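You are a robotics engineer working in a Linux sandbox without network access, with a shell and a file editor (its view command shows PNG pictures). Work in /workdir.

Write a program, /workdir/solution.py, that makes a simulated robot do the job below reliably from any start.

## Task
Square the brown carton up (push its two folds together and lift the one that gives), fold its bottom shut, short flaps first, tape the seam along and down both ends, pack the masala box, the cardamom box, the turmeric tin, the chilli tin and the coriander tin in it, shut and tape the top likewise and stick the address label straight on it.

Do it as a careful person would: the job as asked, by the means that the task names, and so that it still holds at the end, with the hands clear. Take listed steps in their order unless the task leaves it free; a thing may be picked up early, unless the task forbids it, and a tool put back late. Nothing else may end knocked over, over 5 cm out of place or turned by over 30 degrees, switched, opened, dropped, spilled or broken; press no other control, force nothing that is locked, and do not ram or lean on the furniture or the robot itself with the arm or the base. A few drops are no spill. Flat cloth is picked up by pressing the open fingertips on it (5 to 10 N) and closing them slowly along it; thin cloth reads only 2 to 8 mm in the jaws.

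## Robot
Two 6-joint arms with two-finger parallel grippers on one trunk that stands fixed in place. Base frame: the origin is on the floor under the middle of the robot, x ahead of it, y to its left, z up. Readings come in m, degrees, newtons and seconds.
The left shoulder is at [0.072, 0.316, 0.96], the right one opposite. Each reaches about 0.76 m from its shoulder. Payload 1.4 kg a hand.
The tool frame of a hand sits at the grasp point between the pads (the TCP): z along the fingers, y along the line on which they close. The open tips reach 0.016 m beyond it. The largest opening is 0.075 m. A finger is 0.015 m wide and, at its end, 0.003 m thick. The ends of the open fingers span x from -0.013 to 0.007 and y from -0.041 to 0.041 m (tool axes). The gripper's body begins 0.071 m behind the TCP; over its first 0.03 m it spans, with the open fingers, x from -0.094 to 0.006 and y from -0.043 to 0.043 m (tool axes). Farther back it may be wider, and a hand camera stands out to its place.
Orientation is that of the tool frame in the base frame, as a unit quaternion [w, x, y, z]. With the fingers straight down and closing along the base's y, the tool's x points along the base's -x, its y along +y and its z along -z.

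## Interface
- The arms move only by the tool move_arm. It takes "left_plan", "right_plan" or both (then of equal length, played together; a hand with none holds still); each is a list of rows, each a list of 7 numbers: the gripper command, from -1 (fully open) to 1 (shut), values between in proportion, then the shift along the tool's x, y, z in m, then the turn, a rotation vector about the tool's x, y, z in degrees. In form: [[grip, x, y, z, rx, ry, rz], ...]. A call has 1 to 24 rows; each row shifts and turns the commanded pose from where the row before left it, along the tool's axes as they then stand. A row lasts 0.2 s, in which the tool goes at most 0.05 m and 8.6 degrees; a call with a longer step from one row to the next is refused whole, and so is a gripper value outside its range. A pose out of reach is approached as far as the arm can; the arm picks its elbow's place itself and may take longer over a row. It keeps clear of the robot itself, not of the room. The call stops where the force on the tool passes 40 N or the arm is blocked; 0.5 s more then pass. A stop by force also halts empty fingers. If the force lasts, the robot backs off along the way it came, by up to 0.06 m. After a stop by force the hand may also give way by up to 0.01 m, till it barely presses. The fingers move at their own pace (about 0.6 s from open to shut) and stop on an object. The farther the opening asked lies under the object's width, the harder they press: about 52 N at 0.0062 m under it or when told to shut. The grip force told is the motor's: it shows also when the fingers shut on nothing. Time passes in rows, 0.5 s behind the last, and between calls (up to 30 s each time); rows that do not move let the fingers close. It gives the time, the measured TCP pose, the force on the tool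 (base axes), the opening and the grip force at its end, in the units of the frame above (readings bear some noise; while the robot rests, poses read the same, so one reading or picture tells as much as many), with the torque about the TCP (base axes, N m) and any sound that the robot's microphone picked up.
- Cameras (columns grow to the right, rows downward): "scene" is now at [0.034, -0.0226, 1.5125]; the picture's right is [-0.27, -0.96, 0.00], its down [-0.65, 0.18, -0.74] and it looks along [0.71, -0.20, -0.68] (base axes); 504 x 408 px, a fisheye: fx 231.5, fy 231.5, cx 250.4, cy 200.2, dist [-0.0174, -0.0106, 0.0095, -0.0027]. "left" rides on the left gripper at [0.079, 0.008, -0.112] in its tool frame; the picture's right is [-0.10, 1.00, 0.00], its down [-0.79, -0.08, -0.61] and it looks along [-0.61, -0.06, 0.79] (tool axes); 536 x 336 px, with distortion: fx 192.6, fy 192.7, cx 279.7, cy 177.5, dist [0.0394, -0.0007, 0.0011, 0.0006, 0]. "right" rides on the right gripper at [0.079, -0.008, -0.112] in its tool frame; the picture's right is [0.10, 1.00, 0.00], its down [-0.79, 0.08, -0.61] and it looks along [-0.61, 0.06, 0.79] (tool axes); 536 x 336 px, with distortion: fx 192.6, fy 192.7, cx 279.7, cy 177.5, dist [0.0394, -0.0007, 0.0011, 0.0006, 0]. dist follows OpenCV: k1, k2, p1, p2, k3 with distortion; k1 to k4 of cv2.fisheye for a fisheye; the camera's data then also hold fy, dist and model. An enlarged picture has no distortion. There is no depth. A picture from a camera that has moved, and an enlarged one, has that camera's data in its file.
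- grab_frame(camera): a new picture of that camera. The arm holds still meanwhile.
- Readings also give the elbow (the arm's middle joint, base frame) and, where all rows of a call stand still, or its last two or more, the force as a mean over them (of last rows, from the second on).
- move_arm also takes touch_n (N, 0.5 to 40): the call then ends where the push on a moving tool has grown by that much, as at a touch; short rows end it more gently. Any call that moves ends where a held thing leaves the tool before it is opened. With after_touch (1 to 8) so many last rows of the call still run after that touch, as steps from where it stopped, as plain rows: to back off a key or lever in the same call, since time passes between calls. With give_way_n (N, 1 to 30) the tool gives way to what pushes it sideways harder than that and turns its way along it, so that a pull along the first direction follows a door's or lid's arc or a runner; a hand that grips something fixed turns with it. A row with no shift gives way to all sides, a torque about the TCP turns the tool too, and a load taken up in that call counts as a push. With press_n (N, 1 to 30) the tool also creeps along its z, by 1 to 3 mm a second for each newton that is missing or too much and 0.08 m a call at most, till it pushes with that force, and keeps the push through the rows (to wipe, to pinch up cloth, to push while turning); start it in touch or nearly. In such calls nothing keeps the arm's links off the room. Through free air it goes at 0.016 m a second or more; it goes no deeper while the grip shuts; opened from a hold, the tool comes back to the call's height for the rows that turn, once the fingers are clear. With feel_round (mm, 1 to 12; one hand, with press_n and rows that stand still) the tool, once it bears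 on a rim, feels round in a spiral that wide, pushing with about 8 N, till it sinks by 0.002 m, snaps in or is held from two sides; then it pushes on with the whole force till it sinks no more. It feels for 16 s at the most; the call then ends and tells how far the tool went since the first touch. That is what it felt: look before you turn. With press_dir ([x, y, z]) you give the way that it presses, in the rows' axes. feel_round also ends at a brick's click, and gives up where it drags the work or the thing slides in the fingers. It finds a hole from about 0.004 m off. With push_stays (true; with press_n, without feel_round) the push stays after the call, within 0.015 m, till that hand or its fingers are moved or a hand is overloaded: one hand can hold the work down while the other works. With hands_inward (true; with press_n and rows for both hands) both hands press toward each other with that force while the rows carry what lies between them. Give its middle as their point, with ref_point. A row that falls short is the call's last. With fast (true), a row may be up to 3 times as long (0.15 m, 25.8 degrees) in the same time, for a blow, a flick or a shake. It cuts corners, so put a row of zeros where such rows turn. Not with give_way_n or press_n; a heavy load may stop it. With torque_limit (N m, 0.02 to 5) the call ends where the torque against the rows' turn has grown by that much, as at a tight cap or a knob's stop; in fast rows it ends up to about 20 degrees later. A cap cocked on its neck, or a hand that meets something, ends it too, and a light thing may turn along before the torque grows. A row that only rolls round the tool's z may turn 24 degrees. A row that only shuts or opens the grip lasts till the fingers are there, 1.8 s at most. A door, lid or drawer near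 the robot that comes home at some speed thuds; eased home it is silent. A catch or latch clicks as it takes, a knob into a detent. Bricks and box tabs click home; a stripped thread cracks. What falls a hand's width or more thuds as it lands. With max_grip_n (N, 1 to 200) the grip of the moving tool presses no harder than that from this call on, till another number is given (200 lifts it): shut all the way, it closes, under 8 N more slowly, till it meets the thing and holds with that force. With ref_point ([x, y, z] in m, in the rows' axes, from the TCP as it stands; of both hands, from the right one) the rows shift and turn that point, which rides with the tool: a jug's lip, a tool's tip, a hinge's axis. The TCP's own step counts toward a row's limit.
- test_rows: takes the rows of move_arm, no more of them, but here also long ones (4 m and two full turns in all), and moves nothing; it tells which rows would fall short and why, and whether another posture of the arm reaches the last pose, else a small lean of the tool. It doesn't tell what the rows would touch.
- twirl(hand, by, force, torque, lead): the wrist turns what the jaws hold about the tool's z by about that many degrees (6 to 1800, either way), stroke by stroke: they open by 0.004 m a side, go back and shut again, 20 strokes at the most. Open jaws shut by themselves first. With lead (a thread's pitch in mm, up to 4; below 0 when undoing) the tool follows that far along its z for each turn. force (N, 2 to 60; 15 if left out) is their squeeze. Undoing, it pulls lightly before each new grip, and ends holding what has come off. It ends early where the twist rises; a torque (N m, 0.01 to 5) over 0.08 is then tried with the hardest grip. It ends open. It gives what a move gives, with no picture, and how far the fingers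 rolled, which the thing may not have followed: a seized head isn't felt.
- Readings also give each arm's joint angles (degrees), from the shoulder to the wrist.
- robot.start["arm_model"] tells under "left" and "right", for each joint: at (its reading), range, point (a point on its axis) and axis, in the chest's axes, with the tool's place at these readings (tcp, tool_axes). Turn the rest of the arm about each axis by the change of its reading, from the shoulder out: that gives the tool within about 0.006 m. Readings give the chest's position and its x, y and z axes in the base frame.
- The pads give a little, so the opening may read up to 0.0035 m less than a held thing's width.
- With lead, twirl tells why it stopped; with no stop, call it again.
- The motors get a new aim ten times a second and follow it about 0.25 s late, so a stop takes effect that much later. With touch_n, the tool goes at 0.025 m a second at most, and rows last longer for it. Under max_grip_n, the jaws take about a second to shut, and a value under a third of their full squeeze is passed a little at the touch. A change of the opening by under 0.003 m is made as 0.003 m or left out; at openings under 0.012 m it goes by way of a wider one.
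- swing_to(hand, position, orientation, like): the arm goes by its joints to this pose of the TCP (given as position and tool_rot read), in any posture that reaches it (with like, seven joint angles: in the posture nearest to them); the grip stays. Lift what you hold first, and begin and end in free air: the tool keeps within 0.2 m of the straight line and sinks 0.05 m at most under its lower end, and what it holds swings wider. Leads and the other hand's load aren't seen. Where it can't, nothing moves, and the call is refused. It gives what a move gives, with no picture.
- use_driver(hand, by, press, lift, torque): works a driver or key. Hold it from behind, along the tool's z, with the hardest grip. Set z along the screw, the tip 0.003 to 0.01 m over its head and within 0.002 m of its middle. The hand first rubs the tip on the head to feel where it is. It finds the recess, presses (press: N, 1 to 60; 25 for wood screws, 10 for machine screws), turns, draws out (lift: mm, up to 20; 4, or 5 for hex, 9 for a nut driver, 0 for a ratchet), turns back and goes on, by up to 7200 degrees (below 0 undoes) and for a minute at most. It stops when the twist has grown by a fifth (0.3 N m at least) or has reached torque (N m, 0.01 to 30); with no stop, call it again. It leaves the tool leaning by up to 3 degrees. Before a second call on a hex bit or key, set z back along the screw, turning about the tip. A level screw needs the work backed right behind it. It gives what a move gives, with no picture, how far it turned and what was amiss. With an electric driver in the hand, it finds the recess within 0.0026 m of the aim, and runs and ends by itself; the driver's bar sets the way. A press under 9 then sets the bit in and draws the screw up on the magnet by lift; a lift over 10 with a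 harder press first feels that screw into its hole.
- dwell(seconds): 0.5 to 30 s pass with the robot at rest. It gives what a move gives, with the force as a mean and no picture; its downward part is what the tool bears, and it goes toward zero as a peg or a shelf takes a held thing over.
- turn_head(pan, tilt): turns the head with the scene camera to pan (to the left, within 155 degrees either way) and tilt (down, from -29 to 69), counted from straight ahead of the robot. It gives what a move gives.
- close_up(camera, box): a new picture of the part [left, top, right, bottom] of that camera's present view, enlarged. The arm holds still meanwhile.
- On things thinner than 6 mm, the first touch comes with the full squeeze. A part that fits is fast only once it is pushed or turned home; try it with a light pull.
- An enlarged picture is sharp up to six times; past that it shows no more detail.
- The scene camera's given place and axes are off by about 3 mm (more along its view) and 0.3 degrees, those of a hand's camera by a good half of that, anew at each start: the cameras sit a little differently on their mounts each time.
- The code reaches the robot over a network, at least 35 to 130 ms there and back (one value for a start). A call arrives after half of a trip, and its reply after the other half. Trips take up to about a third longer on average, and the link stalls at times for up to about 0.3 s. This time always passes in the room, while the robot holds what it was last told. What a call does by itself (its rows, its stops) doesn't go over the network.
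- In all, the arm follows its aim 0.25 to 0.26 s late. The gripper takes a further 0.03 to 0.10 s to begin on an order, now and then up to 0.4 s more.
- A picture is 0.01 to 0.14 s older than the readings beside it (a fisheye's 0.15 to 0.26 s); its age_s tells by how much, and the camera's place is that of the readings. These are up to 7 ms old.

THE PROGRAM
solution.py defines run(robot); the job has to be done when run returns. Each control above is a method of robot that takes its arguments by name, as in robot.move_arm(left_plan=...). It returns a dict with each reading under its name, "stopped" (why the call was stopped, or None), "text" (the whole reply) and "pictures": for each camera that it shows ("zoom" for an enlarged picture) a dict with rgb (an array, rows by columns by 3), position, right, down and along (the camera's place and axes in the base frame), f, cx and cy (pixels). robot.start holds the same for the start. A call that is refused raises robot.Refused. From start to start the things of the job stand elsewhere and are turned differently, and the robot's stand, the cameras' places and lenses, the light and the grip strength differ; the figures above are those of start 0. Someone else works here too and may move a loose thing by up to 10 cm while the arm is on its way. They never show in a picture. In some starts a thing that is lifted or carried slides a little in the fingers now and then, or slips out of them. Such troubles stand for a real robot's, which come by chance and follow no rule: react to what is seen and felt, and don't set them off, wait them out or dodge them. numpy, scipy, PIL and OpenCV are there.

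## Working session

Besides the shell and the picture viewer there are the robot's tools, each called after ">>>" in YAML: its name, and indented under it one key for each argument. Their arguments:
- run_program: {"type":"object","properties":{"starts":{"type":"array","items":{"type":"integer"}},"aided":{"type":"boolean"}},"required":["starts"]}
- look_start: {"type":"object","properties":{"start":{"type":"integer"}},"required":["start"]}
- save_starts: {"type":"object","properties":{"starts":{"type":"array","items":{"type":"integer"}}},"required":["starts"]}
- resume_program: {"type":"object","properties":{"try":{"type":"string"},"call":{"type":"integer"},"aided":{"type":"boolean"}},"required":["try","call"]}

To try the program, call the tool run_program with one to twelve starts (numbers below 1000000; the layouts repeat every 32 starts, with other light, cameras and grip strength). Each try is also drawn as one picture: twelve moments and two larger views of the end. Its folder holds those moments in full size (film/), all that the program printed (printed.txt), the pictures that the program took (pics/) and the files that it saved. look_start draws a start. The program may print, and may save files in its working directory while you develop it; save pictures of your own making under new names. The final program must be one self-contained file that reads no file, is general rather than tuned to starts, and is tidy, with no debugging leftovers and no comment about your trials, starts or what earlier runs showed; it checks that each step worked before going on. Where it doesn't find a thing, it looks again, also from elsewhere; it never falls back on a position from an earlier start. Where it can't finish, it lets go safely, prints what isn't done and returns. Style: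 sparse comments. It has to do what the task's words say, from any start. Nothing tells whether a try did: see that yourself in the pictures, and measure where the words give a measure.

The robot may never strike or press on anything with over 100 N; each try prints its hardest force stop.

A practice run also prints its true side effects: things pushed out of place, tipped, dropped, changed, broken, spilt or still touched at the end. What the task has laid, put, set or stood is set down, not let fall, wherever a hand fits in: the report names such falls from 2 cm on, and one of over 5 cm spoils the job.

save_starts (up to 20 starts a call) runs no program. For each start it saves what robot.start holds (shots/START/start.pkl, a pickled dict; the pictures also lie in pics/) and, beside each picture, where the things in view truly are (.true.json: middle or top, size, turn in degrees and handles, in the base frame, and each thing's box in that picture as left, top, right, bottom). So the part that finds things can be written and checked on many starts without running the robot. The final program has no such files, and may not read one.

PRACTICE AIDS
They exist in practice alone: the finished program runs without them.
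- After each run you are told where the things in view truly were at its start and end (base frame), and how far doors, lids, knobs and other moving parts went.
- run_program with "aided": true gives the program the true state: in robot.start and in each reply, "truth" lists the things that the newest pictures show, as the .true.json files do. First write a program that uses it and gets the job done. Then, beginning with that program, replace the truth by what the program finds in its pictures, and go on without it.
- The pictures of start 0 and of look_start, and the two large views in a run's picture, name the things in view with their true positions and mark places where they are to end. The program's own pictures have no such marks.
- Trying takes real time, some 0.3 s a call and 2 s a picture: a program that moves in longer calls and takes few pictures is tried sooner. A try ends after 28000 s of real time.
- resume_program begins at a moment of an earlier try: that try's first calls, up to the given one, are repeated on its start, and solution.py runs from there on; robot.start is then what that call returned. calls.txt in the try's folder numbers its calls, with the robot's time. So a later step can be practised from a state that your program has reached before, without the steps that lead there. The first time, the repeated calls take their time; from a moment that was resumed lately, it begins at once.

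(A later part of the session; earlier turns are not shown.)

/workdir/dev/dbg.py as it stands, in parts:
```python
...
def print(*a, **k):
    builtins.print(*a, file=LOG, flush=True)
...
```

```bash
cd /workdir/dev/old; wc -l *.py; cat job.py
```

```text
   341 base.py
    34 boxlib.py
    27 calib0.py
    88 dbg.py
    34 e1.py
    45 e10.py
    15 e11.py
    19 e12.py
    28 e13.py
    26 e14.py
    20 e15.py
    16 e16.py
    16 e17.py
    21 e18.py
    39 e19.py
    22 e2.py
    46 e20.py
    30 e21.py
    32 e22.py
    26 e23.py
    32 e24.py
    27 e25.py
     7 e26.py
    20 e27.py
    33 e28.py
    18 e29.py
    22 e3.py
    18 e30.py
    18 e31.py
    24 e32.py
    13 e33.py
    10 e34.py
    16 e4.py
    34 e5.py
    19 e6.py
    31 e7.py
    13 e8.py
    22 e9.py
    32 flaplib.py
    23 gunlib.py
   194 job.py
    25 kin.py
    16 ov.py
   207 see.py
    28 sq.py
     4 t1.py
    19 t10.py
    22 t11.py
    19 t12.py
    21 t13.py
    22 t2.py
    30 t20.py
    20 t21.py
    11 t22.py
    16 t23.py
    27 t3.py
    25 t4.py
    14 t5.py
    20 t6.py
    21 t7.py
    15 t8.py
    16 t9.py
    21 tapelib.py
    30 truthsee.py
  2200 total


LENGTH, WIDTH, HEIGHT, FLAP = 0.22, 0.15, 0.101, 0.076
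ROLLER = vec(0.1425, -0.0505, 0)
GUN_AT, GUN_GRIP = vec(-0.047, -0.0178, -0.002), rot(Y, -15) @ tool(-Z, X)


class Failed(Exception):
    pass


def heading(v):
    return np.degrees(np.arctan2(v[1], v[0]))


def sincos(deg):
    return np.sin(np.radians(deg)), np.cos(np.radians(deg))


def pitched(arm, p, R, margin=5):
    """R with the fingers leant outward as far as the arm needs to reach p."""
    axis = np.cross(p - vec(0.06, 0.3 * arm.side, 0), Z)
    return next((Q for Q in (rot(axis, a) @ R for a in range(0, 70, 4)) if solve(arm, p, Q)[1] > margin), R)


class Box:
    """The standing carton: t runs along the seam to the robot's left, n across it away from the robot."""

    def __init__(self, x, y, yaw, rim):
        self.c, self.yaw = vec(x, y, rim), yaw
        self.t = rot(Z, yaw) @ X
        self.n = np.cross(self.t, Z)

    def at(self, s=0.0, w=0.0, h=0.0):
        return self.c + s * self.t + w * self.n + h * Z

    def block(self, above, around=0.0):
        high = self.c[2] + above - TABLE
        return [(self.at(h=above - high / 2), rot(Z, self.yaw), vec(LENGTH + around, WIDTH + around, high))]

    def flap_pose(self, arm, short, angle, face=1, force=0.0):
        """The shut fingertips on the flap of that arm's side, from outside (face 1) or from inside."""
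        t, n = self.t, self.n
        inward = -arm.side * (t if short else n)
        hinge = self.c - inward * (LENGTH if short else WIDTH) / 2
        if short and arm.side > 0:
            R = tool(-Z + np.interp(angle, (30, 120), (0.7, 0.45)) * inward, t)
        elif short:
            R, hinge = tool(-Z + np.interp(angle, (-30, 0, 120), (0.95, 0.75, 0.45)) * n, -n), hinge - 0.015 * n
        elif arm.side > 0:
            R, hinge = tool(-Z + 0.8 * inward - 0.7 * t, t), hinge - np.interp(angle, (0, 45), (0, 0.035)) * t
        else:
            R = tool(-Z + 0.6 * inward - 0.1 * t, t)
        s, k = sincos(angle)
        along, normal = s * inward + k * Z, face * (s * Z - k * inward)
        tip = hinge + 0.056 * along + 0.006 * normal
        if face * angle < 0:
            tip = hinge + FLAP * along - 0.02 * Z - 0.006 * face * inward
        p = tip - 0.016 * R[:, 2]
        return (*arm.loaded(p, R, (-force * normal, tip)), 1) if force else (p, R, 1)

    def bar_pose(self, h):
        """The slanted back of the right fingers level over both short flaps."""
        R = rot(self.t, -5) @ tool(-Z - 0.79 * self.t, -self.t)
        return self.at(-0.058, -0.027, h) - R @ vec(-0.005, 0, 0.016), R, 1


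def reach_flaps(b, box, arms, short, angle, face=1):
    goal = {a: box.flap_pose(a, short, angle, face) for a in arms}
    over = {a: p * vec(1, 1, 0) + (box.c[2] + 0.11) * Z for a, (p, R, _) in goal.items()}
    b.travel({a: (over[a], pitched(a, over[a], goal[a][1]), 1) for a in arms})
    b.settle(*arms, within=0.004)
    b.move({a: [goal[a]] for a in arms}, step=0.02)


def sweep(b, box, arms, short, start, end, face=1, force=0.0):
    angles = np.linspace(start, end, 2 + int(abs(end - start) / 15))[1:]
    b.move({a: [box.flap_pose(a, short, k, face, force) for k in angles] for a in arms}, step=0.016, rest=int(force > 0))


def rise(b, box, *arms):
    b.move({a: [(p := a.cp * vec(1, 1, 0) + (box.c[2] + 0.11) * Z, pitched(a, p, a.cR))] for a in arms})


def shut_flaps(b, box, spread):
    L, R = b.L, b.R
    b.blocks['carton'] = box.block(0.07, 0.1 if spread else 0.01)
    start = -60 if spread else -15
    reach_flaps(b, box, (L, R), True, start)
    sweep(b, box, (L, R), True, start, 125, force=2); tr(b, 'now', 'brown carton')
    sweep(b, box, (L, R), True, 125, 50)
    rise(b, box, L, R)
    reach_flaps(b, box, (L,), False, start)
    b.travel({R: box.bar_pose(0.1)})
    b.move({R: [box.bar_pose(0.05)]})
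    b.settle(R)
    b.move({R: [box.bar_pose(-0.004)]}, step=0.012, rest=1); tr(b, 'now', 'brown carton')
    sweep(b, box, (L,), False, start, 54, force=3); st(b, 'long'); tr(b, 'now', 'brown carton')
    b.move({R: [box.bar_pose(0.055)]}, step=0.025); tr(b, 'now', 'brown carton')
    b.move({R: [box.bar_pose(0.085), box.bar_pose(0.12)], L: [box.flap_pose(L, False, a, 1, 3) for a in (62, 80)]}, step=0.02); tr(b, 'now', 'brown carton')
    b.blocks['carton'] = box.block(0.07, 0.01)
    reach_flaps(b, box, (R,), False, start)
    sweep(b, box, (R,), False, start, 80, force=3); tr(b, 'now', 'brown carton')
    sweep(b, box, (L, R), False, 80, 93, force=3); st(b, 'shut'); tr(b, 'now', 'brown carton')
    sweep(b, box, (L, R), False, 93, 35)
    rise(b, box, L, R); tr(b, 'now', 'brown carton')
    b.blocks['carton'] = box.block(0.055, 0.01)


def gun_balls():
    s = [(x, -0.0178, 0, 0.017) for x in np.linspace(-0.14, -0.03, 6)]
    s += [(0.037 + 0.04 * np.cos(a), 0.0085 + 0.04 * np.sin(a), z, 0.015) for a in np.linspace(0, 6, 12) for z in (-0.015, 0.015)]
    s += [(x, y, z, 0.012) for x, y in ((0.1425, -0.0505), (0.12, -0.04), (0.1, -0.03)) for z in (-0.018, 0.018)]
    return np.array(s)


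def carry(arm, balls, at, grip):
    """Tells the planner of a load whose balls are given in its own frame, in which the tool is at (at, grip)."""
    arm.load = np.c_[(balls[:, :3] - at) @ grip, balls[:, 3]]


def take_gun(b, centre, yaw, at, grip):
    R, G = b.R, rot(Z, yaw)
    p = centre + G @ at
    b.travel({R: (p + 0.06 * Z, G @ grip, -1)})
    b.settle(R); save(b.frame('right'), 'gunover')
    b.go(R, p, step=0.012)
    b.go(R, grip=1, max_grip_n=200); st(b, 'gun', R); save(b.frame('right'), 'gunheld')
    b.blocks.pop('red tape gun', None)
    carry(R, gun_balls(), at, grip)
    b.go(R, p + 0.07 * Z, step=0.02)


def lay_gun(b, centre, yaw, at, grip):
    R, G = b.R, rot(Z, yaw)
    p = centre + G @ at
    b.travel({R: (p + 0.06 * Z, G @ grip)})
    b.settle(R)
    b.go(R, p - 0.002 * Z, step=0.01, rest=1); st(b, 'laid', R)
    b.go(R, grip=-1)
    R.load = np.zeros((0, 4))
    b.go(R, p + 0.07 * Z, step=0.02)
    b.blocks['red tape gun'] = [(centre, G, vec(0.31, 0.125, 0.058))]


class Taping:
    """Steers the gun's roller in the seam's plane: s along the seam, h above the top, lean toward the robot."""

    def __init__(self, b, box):
        self.b, self.box = b, box
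        self.shift = vec(0, 0, 0.005)

    def pose(self, s, h, lean, along=0.0, onto=0.0):
        t, (sin, cos) = self.box.t, sincos(lean)
        G = np.column_stack([-Z * cos - t * sin, Z * sin - t * cos, -self.box.n])
        r = self.box.at(*(self.shift + (s, 0, h)))
        p, R = r + G @ (GUN_AT - ROLLER), G @ GUN_GRIP
        return self.b.R.loaded(p, R, (along * t - onto * Z, r), (5 * Z, r + G @ (0.02 * X - ROLLER)))

    def roller(self):
        R, box = self.b.R, self.box
        r = R.p + R.R @ GUN_GRIP.T @ (ROLLER - GUN_AT) - box.c
        return vec(r @ box.t, r @ box.n, r[2]) - self.shift

    def play(self, *way, step=0.01):
        R = self.b.R
        why = self.b.move({R: [self.pose(*w) for w in way]}, step=step, turn=4, rest=1)
        r = self.roller()
        print(np.round(way[-1], 3).tolist(), (1000 * r).round(), 'F', vec(R.force @ self.box.t, R.force @ self.box.n, R.force[2]).round(), why)
        R.trim = R.trim - 0.5 * r[1] * self.box.n
        return r


def turn_box(b, box, by):
    """Turns the carton to the left on the spot, a fingertip on each long wall."""
    def poses(a, off=0.0):
        now = Box(*box.c[:2], box.yaw + a, box.c[2])
        goal = {}
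        for arm, R in ((b.L, tool(-Z - 0.6 * now.n, now.t)), (b.R, tool(-Z + 0.9 * box.n, -box.n))):
            goal[arm] = (now.at(0.075 * arm.side, (WIDTH / 2 + 0.004 + off) * arm.side, -0.04) - 0.016 * R[:, 2], R, 1)
        return goal

    b.travel(poses(0, 0.035))
    b.settle(b.L, b.R, within=0.004)
    way = [poses(a) for a in np.linspace(0, by, 7)] + [poses(by, 0.035)]
    b.move({a: [w[a] for w in way] for a in (b.L, b.R)}, step=0.018)
    b.blocks['carton'] = Box(*box.c[:2], box.yaw + by, box.c[2]).block(0.01, 0.02)


def pinch_pose(tip, ahead, pitch):
    """Jaws that close on a level sheet, their tips at tip."""
    s, c = sincos(pitch)
    R = tool(s * ahead - c * Z, np.cross(Z, ahead))
    return tip - 0.016 * R[:, 2], R
```

```bash
cd /workdir/dev/old; for f in e20 e22 e24 e27 e28 e29 e30 e31; do echo "##### $f"; cat $f.py; done
```

```text
##### e20
def run(robot):
    b = Body(robot); L, R = b.L, b.R
    b.move({a: [(a.p + vec(0, a.side * 0.06, 0.05),)] for a in (L, R)}); b.travel({R: (vec(0.33, -0.3, 0.97), down())})
    peek(b, (0.38, 0.02, 0.9)); c, t, n = frame(b)
    def grip(c, n, dz=0):
        t = np.cross(Z, n); z = unit(-Z - 0.6 * t)
        return c + 0.075 * n + vec(0, 0, 0.975 + dz), tool(z, t)
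    p, Rg = grip(c, n)
    b.travel({L: (p - 0.06 * Rg[:, 2], Rg, -0.3)})
    b.go(L, p, step=0.01); b.go(L, grip=1)
    C = vec(0.45, 0.03, 0)
    way = [grip(c + (C - c) * s, rot(Z, 1 + 62 * s) @ X, 0.015) for s in np.linspace(0, 1, 8)]
    b.move({L: way + [grip(C, rot(Z, 63) @ X, -0.002)]}, step=0.012, turn=5)
    b.go(L, grip=-0.3); b.go(L, L.cp - 0.06 * L.cR[:, 2])
    peek(b, (0.43, 0.02, 0.9)); c, t, n = frame(b); print(c, t, n)
    def tip(arm, a, r=0.057):
        d = -arm.side * n; h = c - 0.075 * d + 0.917 * Z
        Rt = tool(-Z + 0.7 * d - (0.55 if arm is L else 0.1) * t, t)
        a = np.radians(a)
        return h + r * (np.sin(a) * d + np.cos(a) * Z) + 0.006 * (np.sin(a) * Z - np.cos(a) * d) - 0.014 * Rt[:, 2], Rt, 1
    b.travel({a: (tip(a, -25)[0] + 0.03 * Z, tip(a, -25)[1], 1) for a in (L, R)})
    b.move({k: [tip(k, a) for a in np.linspace(-25, 97, 10)] for k in (L, R)}, step=0.012, rest=2); tr(b, 'now')
    b.move({k: [tip(k, a) for a in np.linspace(97, -10, 6)] for k in (L, R)}, step=0.015)
    b.travel({R: (vec(0.33, -0.3, 0.95), down())})
    gc, G = vec(0.438, -0.281, 0.769), rot(Z, 2)
    h = gc + G @ vec(-0.085, -0.0178, -0.003); Rg = down(2)
    b.move({R: [(h + vec(0, 0, 0.1), Rg, -1), (h + 0.05 * Z,)]}); b.settle(R); b.go(R, h, step=0.01); b.go(R, grip=1)
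    b.go(R, R.cp + 0.08 * Z, step=0.02)
    b.move({R: [(vec(0.3, -0.14, 0.85), down(-40)), (vec(0.3, -0.14, 0.8),)]}, step=0.02); b.settle(R); b.go(R, vec(0.3, -0.14, 0.766), step=0.01)
    b.go(R, grip=-1); b.go(R, R.cp + 0.1 * Z)
    g = thing(b, 'red tape gun'); print(g)
    gc = np.array(g['centre']); G = rot(Z, g['yaw'])
    h = gc + G @ GP
    b.travel({R: (h + 0.1 * Z, G @ GR, -1)}); b.go(R, h + 0.05 * Z, step=0.015); b.settle(R)
    b.go(R, h, step=0.01); b.go(R, grip=1)
    b.go(R, R.cp + 0.12 * Z - 0.03 * Y, step=0.02)
    peek(b, (0.43, 0.02, 0.9)); c, t, n = frame(b)
    top = c + 0.919 * Z
    T = Tape(b, top.copy(), t); play = T.play
    RL = tool(-Z - 0.6 * t, t); pl = top + 0.06 * t - 0.014 * RL[:, 2]
    b.travel({R: gpose(top - 0.16 * t - 0.05 * Z - 0.12 * n, t, 0), L: (pl + 0.08 * Z, RL, opening(0.06))}); b.settle(L)
    b.move({L: [L.loaded(pl + 0.004 * Z, RL, (-14 * Z, pl))]}, step=0.01, rest=2); st(b, 'pin', L)
    play((-0.15, -0.05, 0, 0, 0), step=0.015); b.settle(R, pose=T.pose(-0.15, -0.05, 0)); T.side = 0
    peek(b, top - 0.1 * t + 0.1 * Z, 70); e = gunerr(b)
    b.memo.update(c=c, t=t, n=n, top=top - e)
    b.go(R)
##### e22
def run(robot):
    b = Body(robot); L, R = b.L, b.R
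    peek(b, (0.43, 0.0, 0.85), 70, 'parked', 'red tape gun'); c, t, n = frame(b); print(c, t, n)
    def hands(P, n, a, F, off=0.0):
        Rl = tool(rot(n, a - 82) @ -Z - n, -n)
        Rr = tool(rot(n, a - 58) @ -Z + n, n) @ rot(Z, -90)
        tl, tr_ = P + (0.0765 + off) * n, P - (0.0765 + off) * n
        pl, pr = tl - Rl @ vec(0.005, 0, 0.016), tr_ - Rr @ vec(0, 0, 0.017)
        return {L: (*L.loaded(pl, Rl, (-F * n, tl)), opening(0.055)), R: (*R.loaded(pr, Rr, (F * n, tr_)), 1)}
    def show(tag):
        w = thing(b, 'brown carton'); print(tag, b.last['t'], w and (w['centre'], w['yaw'], w['tilt'], w['foot_top_z']), L.force, R.force)
    P = c + 0.868 * Z; truthblocks(b); boxblock(b, c, t, (0.225, 0.155, 0.18))
    b.travel(hands(P, n, 0, 0, 0.04))
    b.move({a: [w] for a, w in hands(P, n, 0, 0, 0.02).items()}, step=0.02); b.settle(L, R)
    b.move({a: [w] for a, w in hands(P, n, 0, 11).items()}, step=0.006, turn=2, rest=1); show('pinch')
    n0 = np.degrees(np.arctan2(n[1], n[0])); n1 = rot(Z, 78) @ X; f = np.cross(n1, Z)
    pivot = vec(0.325, 0.035, TABLE)
    def rolled(a): return pivot + rot(n1, a) @ (0.127 * Z - 0.112 * f)
    way = [hands(c + (rolled(55) - c) * s * vec(1, 1, 0) + z * Z, rot(Z, n0 + (78 - n0) * s) @ X, 60 * s, 12) for s, z in ((0, 0.91), (0.25, 0.925), (0.5, 0.935), (0.75, 0.935), (1, 0.925))]
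    way += [hands(rolled(a), n1, a, 12) for a in (60, 70, 80, 90)]
    for w in way:
        b.move({a: [w[a]] for a in (L, R)}, step=0.012, turn=4); show('roll')
    b.move({a: [w, (w[0] + 0.02 * a.side * n1,)] for a, w in hands(rolled(90), n1, 85, 0, 0.025).items()}, step=0.012)
    boxblock(b, rolled(90) - 0.037 * f, f, (0.18, 0.155, 0.225))
    peek(b, P, 70, 'free')
    b.travel({L: (vec(0.33, 0.33, 0.98), down(), 1)})
    f = thing(b, 'brown carton left top flap'); print(f)
    d = unit(np.array(f['pivot']) - f['handles'][0]); edge = np.array(f['pivot']) - 0.076 * d; d = unit(d * vec(1, 1, 0))
    standup(b, R, edge, d, 0.11, vec(0.44, 0.02, 0), rot(Z, -28) @ X)
    boxblock(b, vec(0.44, 0.02, 0), rot(Z, 152) @ X, (0.225, 0.155, 0.18))
    b.travel({R: (vec(0.33, -0.3, 0.98), down(), 1)})
    peek(b, P, 70, 'up'); b.go(R)
##### e24
def run(robot):
    b = Body(robot); L, R = b.L, b.R
    P = vec(0.44, 0.02, 0.85); rim = 0.841
    peek(b, P, 110); truthblocks(b); c, t, n = upframe(b); print(c, t); boxblock(b, c, t, (0.225, 0.155, 0.18))
    goods = {x['name']: x for x in b.last['truth'] if x['name'].endswith(('tin', 'box'))}; print(goods)
    for short in (0, 1):
        reach_flaps(b, (L, R), c, t, rim, short, 22, -1)
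        sweep(b, (L, R), c, t, rim, short, (22, -88), -1, rest=1); st(b, 'spread'); tr(b, 'now', 'brown carton')
        sweep(b, (L, R), c, t, rim, short, (-88, -20), -1)
        b.move({k: [(k.cp + 0.04 * Z,)] for k in (L, R)}); tr(b, 'now', 'brown carton')
    boxblock(b, c, t, (0.33, 0.26, 0.165))
    b.travel({R: (vec(0.33, -0.33, 0.98), down(), 1)})
    b.travel({L: (vec(0.33, 0.33, 0.98), down(), -1)})
    peek(b, P, 70); c, t, n = upframe(b)
    b.memo.update(goods=goods); b.go(L)
    for name, s, nn, pitch in (('masala box', -0.058, -0.034, 22), ('cardamom box', -0.058, 0.034, 22), ('turmeric tin', 0.075, -0.034, 3), ('chilli tin', 0.075, 0.034, 3)):
        g = goods[name]; p = np.array(g['centre'])
        out = np.degrees(np.arctan2(p[1] - 0.3, p[0] - 0.06))
        yaw = out + (wrap(g['yaw'] - out, 180) if 'box' in name else 0)
        Rg = rot(Z, yaw) @ rot(Y, -pitch) @ down(); p[2] = 0.768
        print(name, yaw, solve(L, p, Rg)[1], solve(L, p + 0.05 * Z, Rg)[1])
        b.travel({L: (p + 0.05 * Z, Rg, -1)}); b.settle(L); save(b.frame('left'), 'over')
        b.go(L, p, step=0.012); b.go(L, grip=1, max_grip_n=25); st(b, name, L); del b.blocks[name]
        L.load = np.array([[x, 0, 0.008, 0.028] for x in (-0.02, 0.02)])
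        b.go(L, p + 0.05 * Z, step=0.02)
        Rp = rot(t, -6 * np.sign(nn)) @ rot(Z, np.degrees(np.arctan2(-t[1], -t[0]))) @ rot(Y, -pitch) @ down()
        q = c + s * t + nn * n + 0.777 * Z
        b.travel({L: (q + 0.175 * Z + 0.01 * t, rot(n, -max(0, 14 - pitch) - 6) @ Rp)}); b.go(L, q + 0.11 * Z, Rp, step=0.02); b.settle(L); save(b.frame('left'), 'in')
        b.go(L, q + 0.015 * Z, step=0.015); st(b, 'low', L); b.go(L, q, step=0.006, rest=1); st(b, 'set', L); tr(b, name, 'brown carton', 'now')
        b.go(L, grip=opening(L.gap + 0.012)); L.load = np.zeros((0, 4))
        b.move({L: [(q + 0.11 * Z,), (q + 0.175 * Z + 0.01 * t, rot(n, -max(0, 14 - pitch) - 6) @ Rp)]}, step=0.025); tr(b, name, 'brown carton', 'now')
    b.travel({L: (vec(0.33, 0.33, 0.98), down(), -1)}); peek(b, P, 60); b.go(L)
##### e27
def gunerr(b):
    g = thing(b, 'red tape gun'); R = b.R
    if not g: return print('   gun unseen')
    G = R.R @ GUN_GRIP.T; o = R.p - G @ GUN_AT
    c, h = np.array(g['centre']), np.array(g['handles'][0])
    h0 = o + G @ vec(-0.0927, -0.0178, 0)
    print('   gun err centre', (1000 * (c - o)).round(), 'handle', (1000 * (h - h0)).round(), 'tilt', g['tilt'], g['yaw'], g['foot_top_z'])
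    return (c - o) + ((c - o) - (h - h0)) * 1.5
def run(robot):
    b = Body(robot); L, R = b.L, b.R
    box = true_box(b, True); truthblocks(b, 'red tape gun'); t, n = box.t, box.n; carry(R, gun_balls(), GUN_AT, GUN_GRIP)
    b.blocks['carton'] = box.block(0.01, 0.01)
    T = Taping(b, box)
    b.travel({R: T.pose(-0.15, 0.03, 0)})
    for h in (0.03, -0.05):
        for k in range(2):
            r = T.play((-0.15, h, 0), step=0.015); R.trim = R.trim - (r[0] + 0.15) * t - (r[2] - h) * Z
        peek(b, box.at(-0.12, 0, 0.06), 70, 'hover'); gunerr(b)
        v = b.frame('left'); save(v, 'left'); zoomat(b, box.at(-0.12, 0, 0.04), 60, 'leftzoom', cam='left', view=v); save(b.frame('right'), 'right')
    b.memo.update(box=(box.c[0], box.c[1], box.yaw, box.c[2])); b.go(R)
##### e28
def run(robot):
    b = Body(robot); L, R = b.L, b.R
    box = true_box(b, True); truthblocks(b, 'red tape gun'); t, n = box.t, box.n; carry(R, gun_balls(), GUN_AT, GUN_GRIP); b.blocks['carton'] = box.block(0.01, 0.01)
    T = Taping(b, box); play = T.play
    T.shift = T.shift - vec(0.009, -0.006, -0.007)
    r = play((-0.15, -0.05, 0)); R.trim = R.trim - (r[0] + 0.15) * t - (r[2] + 0.05) * Z
    r = play((-0.124, -0.05, 0, 7)); T.shift[0] += r[0] + 0.124
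    r = play((-0.124, -0.03, 0, 7, -1)); R.trim = R.trim - (r[2] + 0.03) * Z
    r = play((-0.124, -0.016, 0, 7, -1))
    r = play((-0.124, -0.010, 0, 0, -1))
    r = play((-0.124, 0.02, 5, 0, -1), (-0.103, 0.02, 10))
    r = play((-0.103, 0.012, 12, 0.3, 7)); T.shift[2] += r[2] - 0.012
    r = play((-0.05, 0.012, 15, 1, 7))
    b.go(L, L.cp + 0.06 * Z + 0.02 * t, step=0.015); L.resync()
    z = unit(-Z - 1.4 * n - 0.4 * t); RL = tool(z, -Z); pl = box.at(0, 0.06, 0.004) - 0.014 * z
    b.travel({L: (pl + 0.03 * Z + 0.01 * n, RL, opening(0.04))}); b.settle(L)
    b.move({L: [L.loaded(pl, RL, (-18 * Z, pl))]}, step=0.01, rest=1); st(b, 'side', L)
    play((0.02, 0.012, 30, 1, 7)); r = play((0.08, 0.012, 50, 1, 7)); T.shift[2] += r[2] - 0.012
    r = play((0.18 - r[0], 0.012, 54, 1, 7))
    r = play((0.1, 0.02, 54))
    r = play((0.13, 0.02, 54), (0.13, -0.006, 54))
    r = play((0.124, -0.006, 54, -7)); r = play((0.124, -0.05, 54, -7, 1))
    b.heard = []
    for g in (46, 40, 33, 26, 19, 12):
        play((0.124, -0.05, g, -5, 0))
        if 'snap' in b.heard: break
    play((0.17, -0.05, g))
    b.go(L, L.cp + 0.06 * Z + 0.04 * n, step=0.015); L.resync()
    b.travel({L: (vec(0.33, 0.33, 0.98), down(), 1)})
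    lay_gun(b, vec(0.375, -0.22, 0.769), -42, GUN_AT, GUN_GRIP)
    look_from(b, R, box.at(-0.2, -0.13, 0.05), box.at(-0.11, 0, -0.04), 'far')
    b.travel({R: (vec(0.3, -0.28, 0.98), down(), -1)})
    peek(b, box.c, 55); b.go(R)
##### e29
def run(robot):
    b = Body(robot); L, R = b.L, b.R
    box = Box(0.4517, 0.0292, 147, 0.841); true_box(b, True); truthblocks(b, 'red tape gun'); t, n = box.t, box.n; carry(R, gun_balls(), GUN_AT, GUN_GRIP); b.blocks['carton'] = box.block(0.01, 0.01)
    T = Taping(b, box); play = T.play
    p0 = R.cp - T.pose(0.124, -0.05, 54, -7, 1)[0]; T.shift += vec(p0 @ t, p0 @ n, p0[2]); print(T.shift)
    play((0.124, -0.05, 54, -1.5, 0))
    for g in (49, 44, 39, 34, 29):
        play((0.124, -0.05, g, -1.5, 0))
        if 'snap' in b.heard: break
    play((0.145, -0.05, g)); tr(b, 'brown carton')
    play((0.145, 0.05, 10), step=0.02); tr(b, 'brown carton')
    b.go(L, L.p + 0.04 * Z + 0.03 * n, step=0.015); L.resync(); tr(b, 'brown carton')
    b.travel({L: (vec(0.33, 0.33, 0.98), down(), 1)}); peek(b, box.c, 70)
    lay_gun(b, vec(0.375, -0.22, 0.769), -42, GUN_AT, GUN_GRIP)
    box = true_box(b, True); b.blocks['carton'] = box.block(0.01, 0.01)
    look_from(b, R, box.at(-0.2, -0.13, 0.05), box.at(-0.11, 0, -0.04), 'far')
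    b.travel({R: (vec(0.3, -0.28, 0.98), down(), -1)})
    peek(b, box.c, 55); b.go(R)
##### e30
def run(robot):
    b = Body(robot); L, R = b.L, b.R
    box = true_box(b, True); truthblocks(b); b.blocks['carton'] = box.block(0.01, 0.01)
    turn_box(b, box, 65); st(b, 'turned'); tr(b, 'brown carton')
    c, d = vec(0.405, -0.43, 0.815), X
    p, Rp = pinch_pose(c - 0.046 * d + 0.002 * Z, d, 45)
    b.travel({L: (vec(0.3, 0.3, 0.98), down(), 1), R: (p - 0.05 * Rp[:, 2], Rp, opening(0.04))}); b.settle(R); save(b.frame('right'), 'hover')
    box = true_box(b, True); b.blocks['carton'] = box.block(0.01, 0.01)
    b.go(R, p, step=0.01); b.settle(R); st(b, 'in', R); v = b.frame('right'); zoomat(b, p, 70, 'in', cam='right', view=v)
    b.go(R, grip=1, max_grip_n=7); st(b, 'pinch', R); zoomat(b, p, 70, 'pinch', cam='right', view=v); tr(b, 'address label')
    b.go(R, grip=1, max_grip_n=200)
    b.go(R, p + 0.1 * (Z - 0.5 * d), step=0.012); st(b, 'lift', R); tr(b, 'address label', 'label feeder')
    R.load = np.array([[x, 0, z, 0.015] for x in (-0.025, 0.025) for z in (0.03, 0.06, 0.1)])
    ahead = -box.t if box.t[0] < 0 else box.t; print(ahead)
    mid = box.at(0, 0, 0.005) - 0.036 * np.cross(Z, ahead)
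    p, Rp = pinch_pose(mid - 0.02 * ahead + 0.09 * Z, ahead, 58)
    b.travel({R: (p, Rp)}); b.settle(R); peek(b, mid + 0.03 * Z, 50, 'over', 'address label'); save(b.frame('right'), 'over')
    b.memo.update(mid=mid, ahead=ahead); b.go(R)
##### e31
def run(robot):
    b = Body(robot); L, R = b.L, b.R
    mid, ahead = b.memo['mid'], b.memo['ahead']; left = np.cross(Z, ahead)
    box = true_box(b, True); truthblocks(b); b.blocks['carton'] = box.block(0.01, 0.01)
    def at(a, h): return pinch_pose(mid + a * ahead + h * Z, ahead, 58)
    for a, h in ((-0.005, 0.088), (-0.008, 0.07), (-0.024, 0.05), (-0.034, 0.03), (-0.04, 0.007)):
        b.move({R: [at(a, h)]}, step=0.008); st(b, 'lay', R); peek(b, mid, 45, 'lay', 'address label')
    RL = tool(-Z - 0.6 * left, -ahead)
    def press(a, F, h=0.0):
        tip = mid + a * ahead + h * Z; return (*L.loaded(tip - 0.016 * RL[:, 2], RL, (-F * Z, tip)), 1)
    b.travel({L: press(0.03, 0, 0.04)}); b.settle(L)
    b.move({L: [press(0.03, 6)]}, step=0.008, rest=1); st(b, 'press', L); peek(b, mid, 45, 'press', 'address label')
    b.move({L: [press(0.045, 6), press(0.005, 6)]}, step=0.008, rest=1); st(b, 'press', L); tr(b, 'address label')
    b.go(R, R.cp + 0.006 * Z, grip=opening(0.015)); st(b, 'open', R); peek(b, mid, 45, 'open', 'address label'); save(b.frame('right'), 'open')
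    b.go(R, R.cp - 0.04 * ahead, step=0.006); st(b, 'back', R); peek(b, mid, 45, 'back', 'address label')
    b.go(R, R.cp - 0.03 * ahead + 0.05 * Z); b.travel({R: (vec(0.3, -0.28, 0.98), down(), -1)}); peek(b, mid, 45, 'away', 'address label')
    b.move({L: [press(-0.052, 6)]}, step=0.008, rest=1); st(b, 'press', L)
    b.move({L: [press(-0.052, 0, 0.04)]}); b.travel({L: (vec(0.3, 0.3, 0.98), down(), 1)}); peek(b, mid, 45, 'done', 'address label'); b.go(L)
```

```bash
cd /workdir; ./lg 067; cat shots/4/pics/000_scene.true.json | python3 -c "
import json,sys
for t in json.load(sys.stdin)['things']: print({k:v for k,v in t.items() if k!='box'})"
```

```text
#### /workdir/runs/067_start34
table 0.281 [-0.596 0.796] [ 0.724 -0.136 0.296] [ 0.4 -0.5 -3.9 0.4 -3.3 1.8]
seen chilli tin [0.515 0.56 0. ] err [3. 6.] -83.0 
seen flat [ 0.459 0.08 -29.203]
== survey @8 t=13 cpu=2
seen flat [ 0.459 0.08 -29.312]
hover masala box 0 -65 12 0
UPSET the masala box has been moved
hover coriander tin 0 -5 1 0
 grip l t33 [0.548 0.387 0.767] e [ 3 1 -1] F [0 0 2] gap 52.0
 put l t41 [0.433 0.497 0.767] e [2 2 5] F [-2 -1 4] gap 52.0
hover masala box 0 -2 3 2
 grip l t48 [0.382 0.368 0.766] e [ 1 1 -2] F [-1 0 2] gap 46.6
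 put l t54 [0.329 0.542 0.768] e [3 2 1] F [-1 0 4] gap 46.6
 drawn l t80 [0.323 0.223 0.765] e [9 6 1] F [ 5 1 17] gap 0.0
 drawn r t80 [0.381 0.033 0.769] e [-21 -10 6] F [-8 -6 11] gap 0.0
seen flat [0.381 0.142 1.922] err [-1. -0.] 0.9 None
deep dict_values([(-0.001134650201830345), (0.0007002882860123183)])
 touch l t116 [0.373 0.343 0.752] e [0 5 4] F [ 0 11 9] gap 0.0
 touch r t116 [ 0.388 -0.044 0.757] e [ -9 -33 1] F [ -4 -15 2] gap 0.0
 squeezed l t122 [0.373 0.342 0.753] e [ 6 33 -27] F [-2 23 6] gap 0.0
 squeezed r t122 [ 0.398 -0.033 0.784] e [-11 -76 -33] F [ 7 -19 2] gap 0.0
 truth: bbf=0 bc [0.386, 0.226, 0.742] -87.0 tilt 0 bw=167 lbf=0 ltf=0 lw=13 rbf=0 rtf=0 rw=13
 truth: bbf=0 bc [0.382, 0.226, 0.742] -89.0 tilt 0 bw=133 lbf=0 ltf=0 lw=47 rbf=0 rtf=0 rw=47
seen tube [ 0.383 0.153 1.747 31.725] err [-0. 2.] 0.7 None
hover coriander tin 0 3 5 0
 grip l t152 [0.432 0.5 0.766] e [ 2 2 -2] F [0 0 2] gap 52.4
 put l t156 [0.43 0.509 0.767] e [-1 -1 2] F [ 0 -1 0] gap 52.4
 hooked l t177 [0.375 0.354 0.751] e [-4 -4 11] F [-1 10 12] gap 0.0
 hooked r t177 [0.383 0.163 0.908] e [ 7 15 18] F [-3 -4 7] gap 41.1
 truth: bbf=0 bc [0.381, 0.233, 0.744] -88.0 tilt 1 bw=73 lbf=0 ltf=0 lw=107 rbf=0 rtf=0 rw=107
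 [t=178.6] left hand out of reach, approached as far as the arm can: row 6 (row 6: joint 4 at its end (1 is at the shoulder); short by 0.033 m and 0.0 degrees)
UPSET overbend left hand out of reach, approached as far as the arm can
seen tube [ 0.353 0.242 -11.953 60.1 ] err [ -6. -11.] 0.0 54.7
hover masala box 0 0 6 0
 grip l t202 [0.327 0.541 0.766] e [ 1 1 -2] F [1 2 2] gap 46.6
 put l t207 [0.322 0.583 0.768] e [-4 -2 4] F [0 0 5] gap 46.6
hover coriander tin 0 3 1 0
 grip l t214 [0.427 0.512 0.768] e [-2 -1 0] F [ 0 -1 2] gap 52.4
 put l t222 [0.324 0.688 0.77 ] e [-2 -2 3] F [ 3 5 10] gap 52.4
 [t=228.7] left hand out of reach, approached as far as the arm can: row 18 (row 18: joint 4 at its end (1 is at the shoulder); short by 0.024 m and 7.0 degrees)
UPSET overbend left hand out of reach, approached as far as the arm can
seen tube [ 0.349 0.236 -11.778 62.463] err [-10. -18.] 0.2 54.7
 [t=238.5] left hand out of reach, approached as far as the arm can: row 13 (row 13: joint 4 at its end (1 is at the shoulder); short by 0.032 m and 7.0 degrees)
UPSET overbend left hand out of reach, approached as far as the arm can
seen tube [ 0.355 0.244 -11.828 59.575] err [ -5. -10.] 0.2 54.7
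hover chilli tin 16 -1 0 0
 grip l t254 [0.517 0.559 0.773] e [2 1 5] F [-4 -2 1] gap 52.4
 put l t259 [0.449 0.584 0.772] e [ 3 -1 8] F [-3 -2 10] gap 52.4
 [t=266.0] left hand out of reach, approached as far as the arm can: row 17 (row 17: joint 4 at its end (1 is at the shoulder); short by 0.01 m and 3.0 degrees)
UPSET overbend left hand out of reach, approached as far as the arm can
seen tube [ 0.345 0.228 -11.778 65.35 ] err [-14. -26.] 0.2 54.7
FAILED square the carton does not stay square
 truth: bbf=0 fbf=0 lbf=0 lw=55
#### /workdir/runs/067_start41
table 0.193 [-0.696 0.7 ] [ 0.64 -0.284 0.164] [-0.7 1.3 -1.8 -1.9 -4.6 2.4]
seen flat [ 0.386 0.003 30.219] err [-0. 1.] 0.2 None
== survey @8 t=14 cpu=1
seen flat [ 0.386 0.003 30.219] err [-0. 1.] 0.2 None
hover chilli tin 0 -2 3 0
 grip l t23 [0.392 0.302 0.77 ] e [1 0 2] F [-1 0 1] gap 52.4
 put l t28 [0.387 0.405 0.769] e [-1 0 4] F [-2 0 8] gap 52.4
hover cardamom box 0 1 -1 -1
 grip l t40 [0.511 0.264 0.768] e [-2 1 0] F [-4 0 2] gap 46.9
 put l t46 [0.504 0.419 0.769] e [-4 -1 6] F [-1 1 4] gap 46.9
hover masala box 0 1 -4 1
 grip l t56 [0.561 0.136 0.77 ] e [ 2 -2 2] F [-4 1 1] gap 46.9
 put l t65 [0.462 0.525 0.768] e [-1 0 3] F [-7 -3 4] gap 46.9
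 drawn l t85 [0.384 0.138 0.764] e [-19 -3 5] F [-7 0 12] gap 0.0
 drawn r t85 [ 0.334 -0.042 0.769] e [10 -3 3] F [ 3 -3 10] gap 0.0
seen flat [0.387 0.037 2.125] err [1. 1.] 1.1 None
deep dict_values([(0.0002653497981697228), (0.0011002882860121632)])
 touch l t121 [0.376 0.236 0.751] e [-1 2 4] F [ 0 13 10] gap 0.0
 touch r t121 [ 0.39 -0.146 0.756] e [-11 -25 2] F [-4 -9 8] gap 0.0
 squeezed l t126 [0.373 0.233 0.753] e [ 1 23 -21] F [-3 21 9] gap 0.0
 squeezed r t126 [ 0.399 -0.139 0.781] e [ -7 -67 -26] F [ 6 -20 1] gap 0.0
 truth: bbf=0 bc [0.386, 0.114, 0.742] -87.0 tilt 0 btf=0 bw=169 fbf=0 lbf=0 ltf=0 lw=11
 truth: bbf=0 bc [0.39, 0.114, 0.742] -90.0 tilt 0 btf=0 bw=133 fbf=0 ftf=0 lbf=0 ltf=0 lw=47
seen tube [ 0.392 0.042 0.775 33.425] err [0. 3.] -0.2 None
 hooked l t162 [0.384 0.244 0.75 ] e [-5 -2 9] F [ 0 9 16] gap 0.0
 hooked r t162 [0.388 0.05 0.9 ] e [2 9 6] F [-4 -4 4] gap 42.8
 truth: bbf=0 bc [0.391, 0.122, 0.743] -88.0 tilt 1 btf=0 bw=76 lbf=0 ltf=0 lw=104 rbf=0 rtf=0
 over r t172 [0.381 0.111 0.859] e [-1 9 15] F [-3 -8 16] gap 42.3
 truth: bbf=0 bc [0.388, 0.119, 0.742] -89.0 tilt 0 btf=0 bw=45 fbf=0 ftf=0 lw=135 rbf=0 rtf=0
seen tube [ 0.391 0.04 1.825 84.425]
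== square @87 t=182 cpu=6
parking [ 0.3 -0.21 -40. ] 3.6
gun hover (array([ 2., -1., 0.]), (-0.4))
 gun r t194 [ 0.301 -0.301 0.768] e [-3 1 2] F [-3 0 2] gap 21.8
 laid r t202 [ 0.221 -0.173 0.768] e [-3 -4 3] F [-3 0 13] gap 21.8
== park_gun @103 t=207 cpu=7
seen tube [ 0.391 0.042 1.775 83.638] err [0. 0.] -0.2 None
 TIGHT route right [ 0.032 -0.031 -0.031] swing_up
 flap r t227 [0.281 0.109 0.91 ] e [ 5 2 19] F [-1 -2 5] gap 2.9
 [t=232.9] right hand out of reach, approached as far as the arm can: row 7 (row 7: joint 4 at its end (1 is at the shoulder); short by 0.003 m and 2.0 degrees)
FAILED stand_tube right hand out of reach, approached as far as the arm can
 truth: bbf=-3 bc [0.397, 0.084, 0.866] -174.0 tilt 63 btf=0 bw=104 fbf=1 lbf=0 lw=76 rbf=0 rw=76
#### /workdir/runs/067_start53
table 0.193 [-0.596 0.792] [ 0.657 -0.036 0.408] [-4.9 -0.4 -0.2 -2.2 -1.6 -0.6]
seen coriander tin [0.248 0.612 0. ] err [1. 6.] 8.0 
seen flat [ 0.448 0.064 77.141] err [0. 0.] 0.1 None
== survey @8 t=13 cpu=1
seen flat [ 0.449 0.064 77.031] err [1. 0.] 0.0 None
hover cardamom box 0 4 4 -4
 grip l t21 [0.334 0.392 0.768] e [-1 0 0] F [-2 -1 1] gap 47.4
 put l t28 [0.295 0.465 0.768] e [-3 0 3] F [-1 0 6] gap 47.1
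hover turmeric tin 0 2 3 0
 grip l t37 [0.499 0.342 0.767] e [-2 0 -1] F [-2 0 1] gap 52.1
 put l t43 [0.434 0.511 0.768] e [1 1 6] F [0 1 2] gap 52.1
 drawn l t68 [0.39 0.243 0.765] e [-23 -3 5] F [-3 0 11] gap 0.0
 drawn r t68 [0.326 0.06 0.77 ] e [ 9 -8 6] F [ 6 -2 16] gap 0.0
seen flat [ 0.393 0.142 41.891] err [1. 0.] 0.9 None
 drawn l t104 [0.411 0.231 0.764] e [-8 -8 5] F [-3 -2 13] gap 0.0
 drawn r t104 [0.331 0.054 0.77 ] e [ 16 -10 4] F [ 7 -2 16] gap 0.0
seen flat [ 0.4 0.127 -0.328] err [0. 0.] 0.7 None
 drawn l t139 [0.348 0.234 0.765] e [ 8 -10 2] F [ 5 -4 10] gap 0.0
 drawn r t139 [0.356 0.044 0.771] e [ 6 -8 5] F [ 5 -1 11] gap 0.0
seen flat [0.385 0.138 2.031] err [1. 0.] 1.0 None
deep dict_values([(0.003965349798169648), (0.0003002882860121403)])
 touch l t174 [0.378 0.336 0.746] e [0 2 4] F [0 9 8] gap 0.0
 touch r t174 [ 0.386 -0.042 0.757] e [-15 -27 2] F [ 1 -4 7] gap 0.0
 squeezed l t181 [0.378 0.334 0.747] e [ 7 32 -27] F [-3 21 6] gap 0.0
 squeezed r t181 [ 0.397 -0.031 0.78 ] e [-16 -78 -37] F [ 6 -18 1] gap 0.0
 truth: bbf=0 bc [0.383, 0.216, 0.742] -86.0 tilt 0 bw=171 lbf=0 ltf=0 lw=9 rbf=0 rtf=0
 truth: bbf=0 bc [0.386, 0.214, 0.742] -88.0 tilt 0 btf=0 bw=134 lbf=0 ltf=0 lw=46 rbf=0 rtf=0
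seen tube [ 0.39 0.142 2.381 31.312] err [2. 3.] 0.4 None
 hooked l t222 [0.379 0.342 0.746] e [-5 -4 10] F [ 0 8 11] gap 0.0
 hooked r t222 [0.389 0.153 0.907] e [ 7 16 18] F [-3 -4 8] gap 42.8
 truth: bc [0.385, 0.218, 0.743] -86.0 tilt 1 btf=0 bw=77 lbf=0 ltf=0 lw=103 rbf=0 rtf=0 rw=103
 [t=223.2] left hand out of reach, approached as far as the arm can: row 6 (row 6: joint 4 at its end (1 is at the shoulder); short by 0.021 m and 0.0 degrees)
UPSET overbend left hand out of reach, approached as far as the arm can
seen tube [ 0.392 0.145 3.506 53.05 ] err [3. 2.] 0.5 None
 hooked l t257 [0.374 0.348 0.745] e [-7 -2 9] F [-2 9 14] gap 0.0
 hooked r t257 [0.389 0.162 0.904] e [ 4 22 15] F [ 0 0 11] gap 42.5
 truth: bc [0.386, 0.225, 0.743] -86.0 tilt 1 btf=0 bw=74 lbf=0 ltf=0 lw=106 rbf=0 rtf=0 rw=106
 [t=259.2] left hand out of reach, approached as far as the arm can: row 6 (row 6: joint 4 at its end (1 is at the shoulder); short by 0.02 m and 0.0 degrees)
UPSET overbend left hand out of reach, approached as far as the arm can
seen tube [ 0.39 0.173 4.106 56.575] err [2. 3.] 0.1 None
hover turmeric tin 0 3 5 0
 grip l t282 [0.433 0.515 0.769] e [1 2 1] F [0 0 2] gap 52.1
 put l t287 [0.404 0.528 0.769] e [1 3 5] F [1 0 4] gap 52.1
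hover cardamom box 0 1 3 -4
 grip l t296 [0.298 0.467 0.768] e [1 1 0] F [1 1 0] gap 46.8
 put l t299 [0.276 0.493 0.768] e [-7 -2 4] F [ 0 -1 5] gap 46.8
 [t=307.1] right hand out of reach, approached as far as the arm can: row 2 (row 2: joint 4 at its end (1 is at the shoulder); short by 0.008 m and 1.0 degrees)
UPSET overbend right hand out of reach, approached as far as the arm can
seen tube [ 0.39 0.172 3.931 56.425] err [2. 3.] -0.1 None
 hooked l t335 [0.371 0.37 0.746] e [-7 -7 10] F [-3 4 9] gap 0.0
 hooked r t335 [0.386 0.181 0.906] e [ 8 21 23] F [ 2 3 11] gap 43.1
 truth: bc [0.383, 0.246, 0.743] -85.0 tilt 1 btf=0 bw=75 lbf=0 ltf=0 lw=105 rbf=0 rtf=0 rw=105
 [t=336.6] left hand out of reach, approached as far as the arm can: row 5 (row 5: joint 4 at its end (1 is at the shoulder); short by 0.009 m and 0.0 degrees)
UPSET overbend left hand out of reach, approached as far as the arm can
seen tube [ 0.385 0.196 3.906 56.425] err [2. 3.] -0.1 57.8
FAILED square the carton does not stay square
 truth: bc [0.378, 0.267, 0.742] -86.0 tilt 0 lbf=0 lw=58
{'name': 'brown carton', 'centre': [0.415, 0.075, 0.742], 'size': [0.22, 0.101, 0.004], 'yaw': -90.0, 'tilt': 0, 'foot_top_z': [0.74, 0.743]}
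{'name': 'masala box', 'centre': [0.519, 0.409, 0.758], 'size': [0.085, 0.048, 0.036], 'yaw': 13.0, 'tilt': 0, 'foot_top_z': [0.74, 0.776]}
{'name': 'brown carton inside', 'top': [0.37, 0.075, 0.818], 'size': [0.208, 0.138], 'yaw': -90.0}
{'name': 'cardamom box', 'centre': [0.475, 0.239, 0.758], 'size': [0.085, 0.048, 0.036], 'yaw': 13.0, 'tilt': 0, 'foot_top_z': [0.74, 0.776]}
{'name': 'turmeric tin', 'centre': [0.418, 0.329, 0.76], 'size': [0.054, 0.054, 0.041], 'yaw': 102.0, 'tilt': 0, 'foot_top_z': [0.74, 0.781]}
{'name': 'chilli tin', 'centre': [0.416, 0.47, 0.76], 'size': [0.054, 0.054, 0.041], 'yaw': 54.0, 'tilt': 0, 'foot_top_z': [0.74, 0.781]}
{'name': 'coriander tin', 'centre': [0.642, 0.329, 0.76], 'size': [0.054, 0.054, 0.041], 'yaw': -43.0, 'tilt': 0, 'foot_top_z': [0.74, 0.781]}
{'name': 'address label', 'centre': [0.405, -0.43, 0.815], 'size': [0.076, 0.114, 0.0], 'yaw': -90.0, 'tilt': 0, 'foot_top_z': [0.814, 0.816]}
{'name': 'label feeder', 'centre': [0.431, -0.43, 0.777], 'size': [0.12, 0.118, 0.075], 'yaw': -90.0, 'tilt': 0, 'foot_top_z': [0.74, 0.815]}
{'name': 'red tape gun', 'centre': [0.438, -0.281, 0.769], 'size': [0.307, 0.125, 0.058], 'yaw': 2.0, 'tilt': 0, 'foot_top_z': [0.74, 0.798], 'handles': [[0.346, -0.302, 0.769]]}
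{'name': 'brown carton left bottom flap', 'centre': [0.33, 0.11, 0.748], 'handles': [[0.3, 0.086, 0.749]], 'moves': 'turns', 'axis': [0.0, -1.0, 0.03], 'pivot': [0.368, 0.11, 0.748], 'now': 0.0, 'shut_open': [90.0, 0.0]}
{'name': 'brown carton left wall', 'centre': [0.415, 0.11, 0.748], 'moves': 'turns', 'axis': [-1.0, 0.0, 0.0], 'pivot': [0.415, 0.035, 0.749], 'now': 2.0, 'shut_open': [90.0, 0.0]}
{'name': 'brown carton front bottom flap', 'centre': [0.326, 0.075, 0.742], 'handles': [[0.296, 0.111, 0.742]], 'moves': 'turns', 'axis': [0.0, 1.0, 0.0], 'pivot': [0.364, 0.075, 0.742], 'now': 0.0, 'shut_open': [90.0, 0.0]}
{'name': 'brown carton left top flap', 'centre': [0.5, 0.11, 0.748], 'handles': [[0.53, 0.11, 0.748]], 'moves': 'turns', 'axis': [0.0, 1.0, -0.03], 'pivot': [0.462, 0.11, 0.748], 'now': 0.0, 'shut_open': [90.0, 0.0]}
{'name': 'brown carton front top flap', 'centre': [0.504, 0.075, 0.742], 'handles': [[0.534, 0.075, 0.742]], 'moves': 'turns', 'axis': [0.0, -1.0, 0.0], 'pivot': [0.466, 0.075, 0.742], 'now': 0.0, 'shut_open': [90.0, 0.0]}
{'name': 'brown carton right bottom flap', 'centre': [0.33, -0.11, 0.744], 'handles': [[0.3, -0.086, 0.744]], 'moves': 'turns', 'axis': [0.0, 1.0, -0.03], 'pivot': [0.368, -0.11, 0.744], 'now': -0.0, 'shut_open': [90.0, 0.0]}
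```

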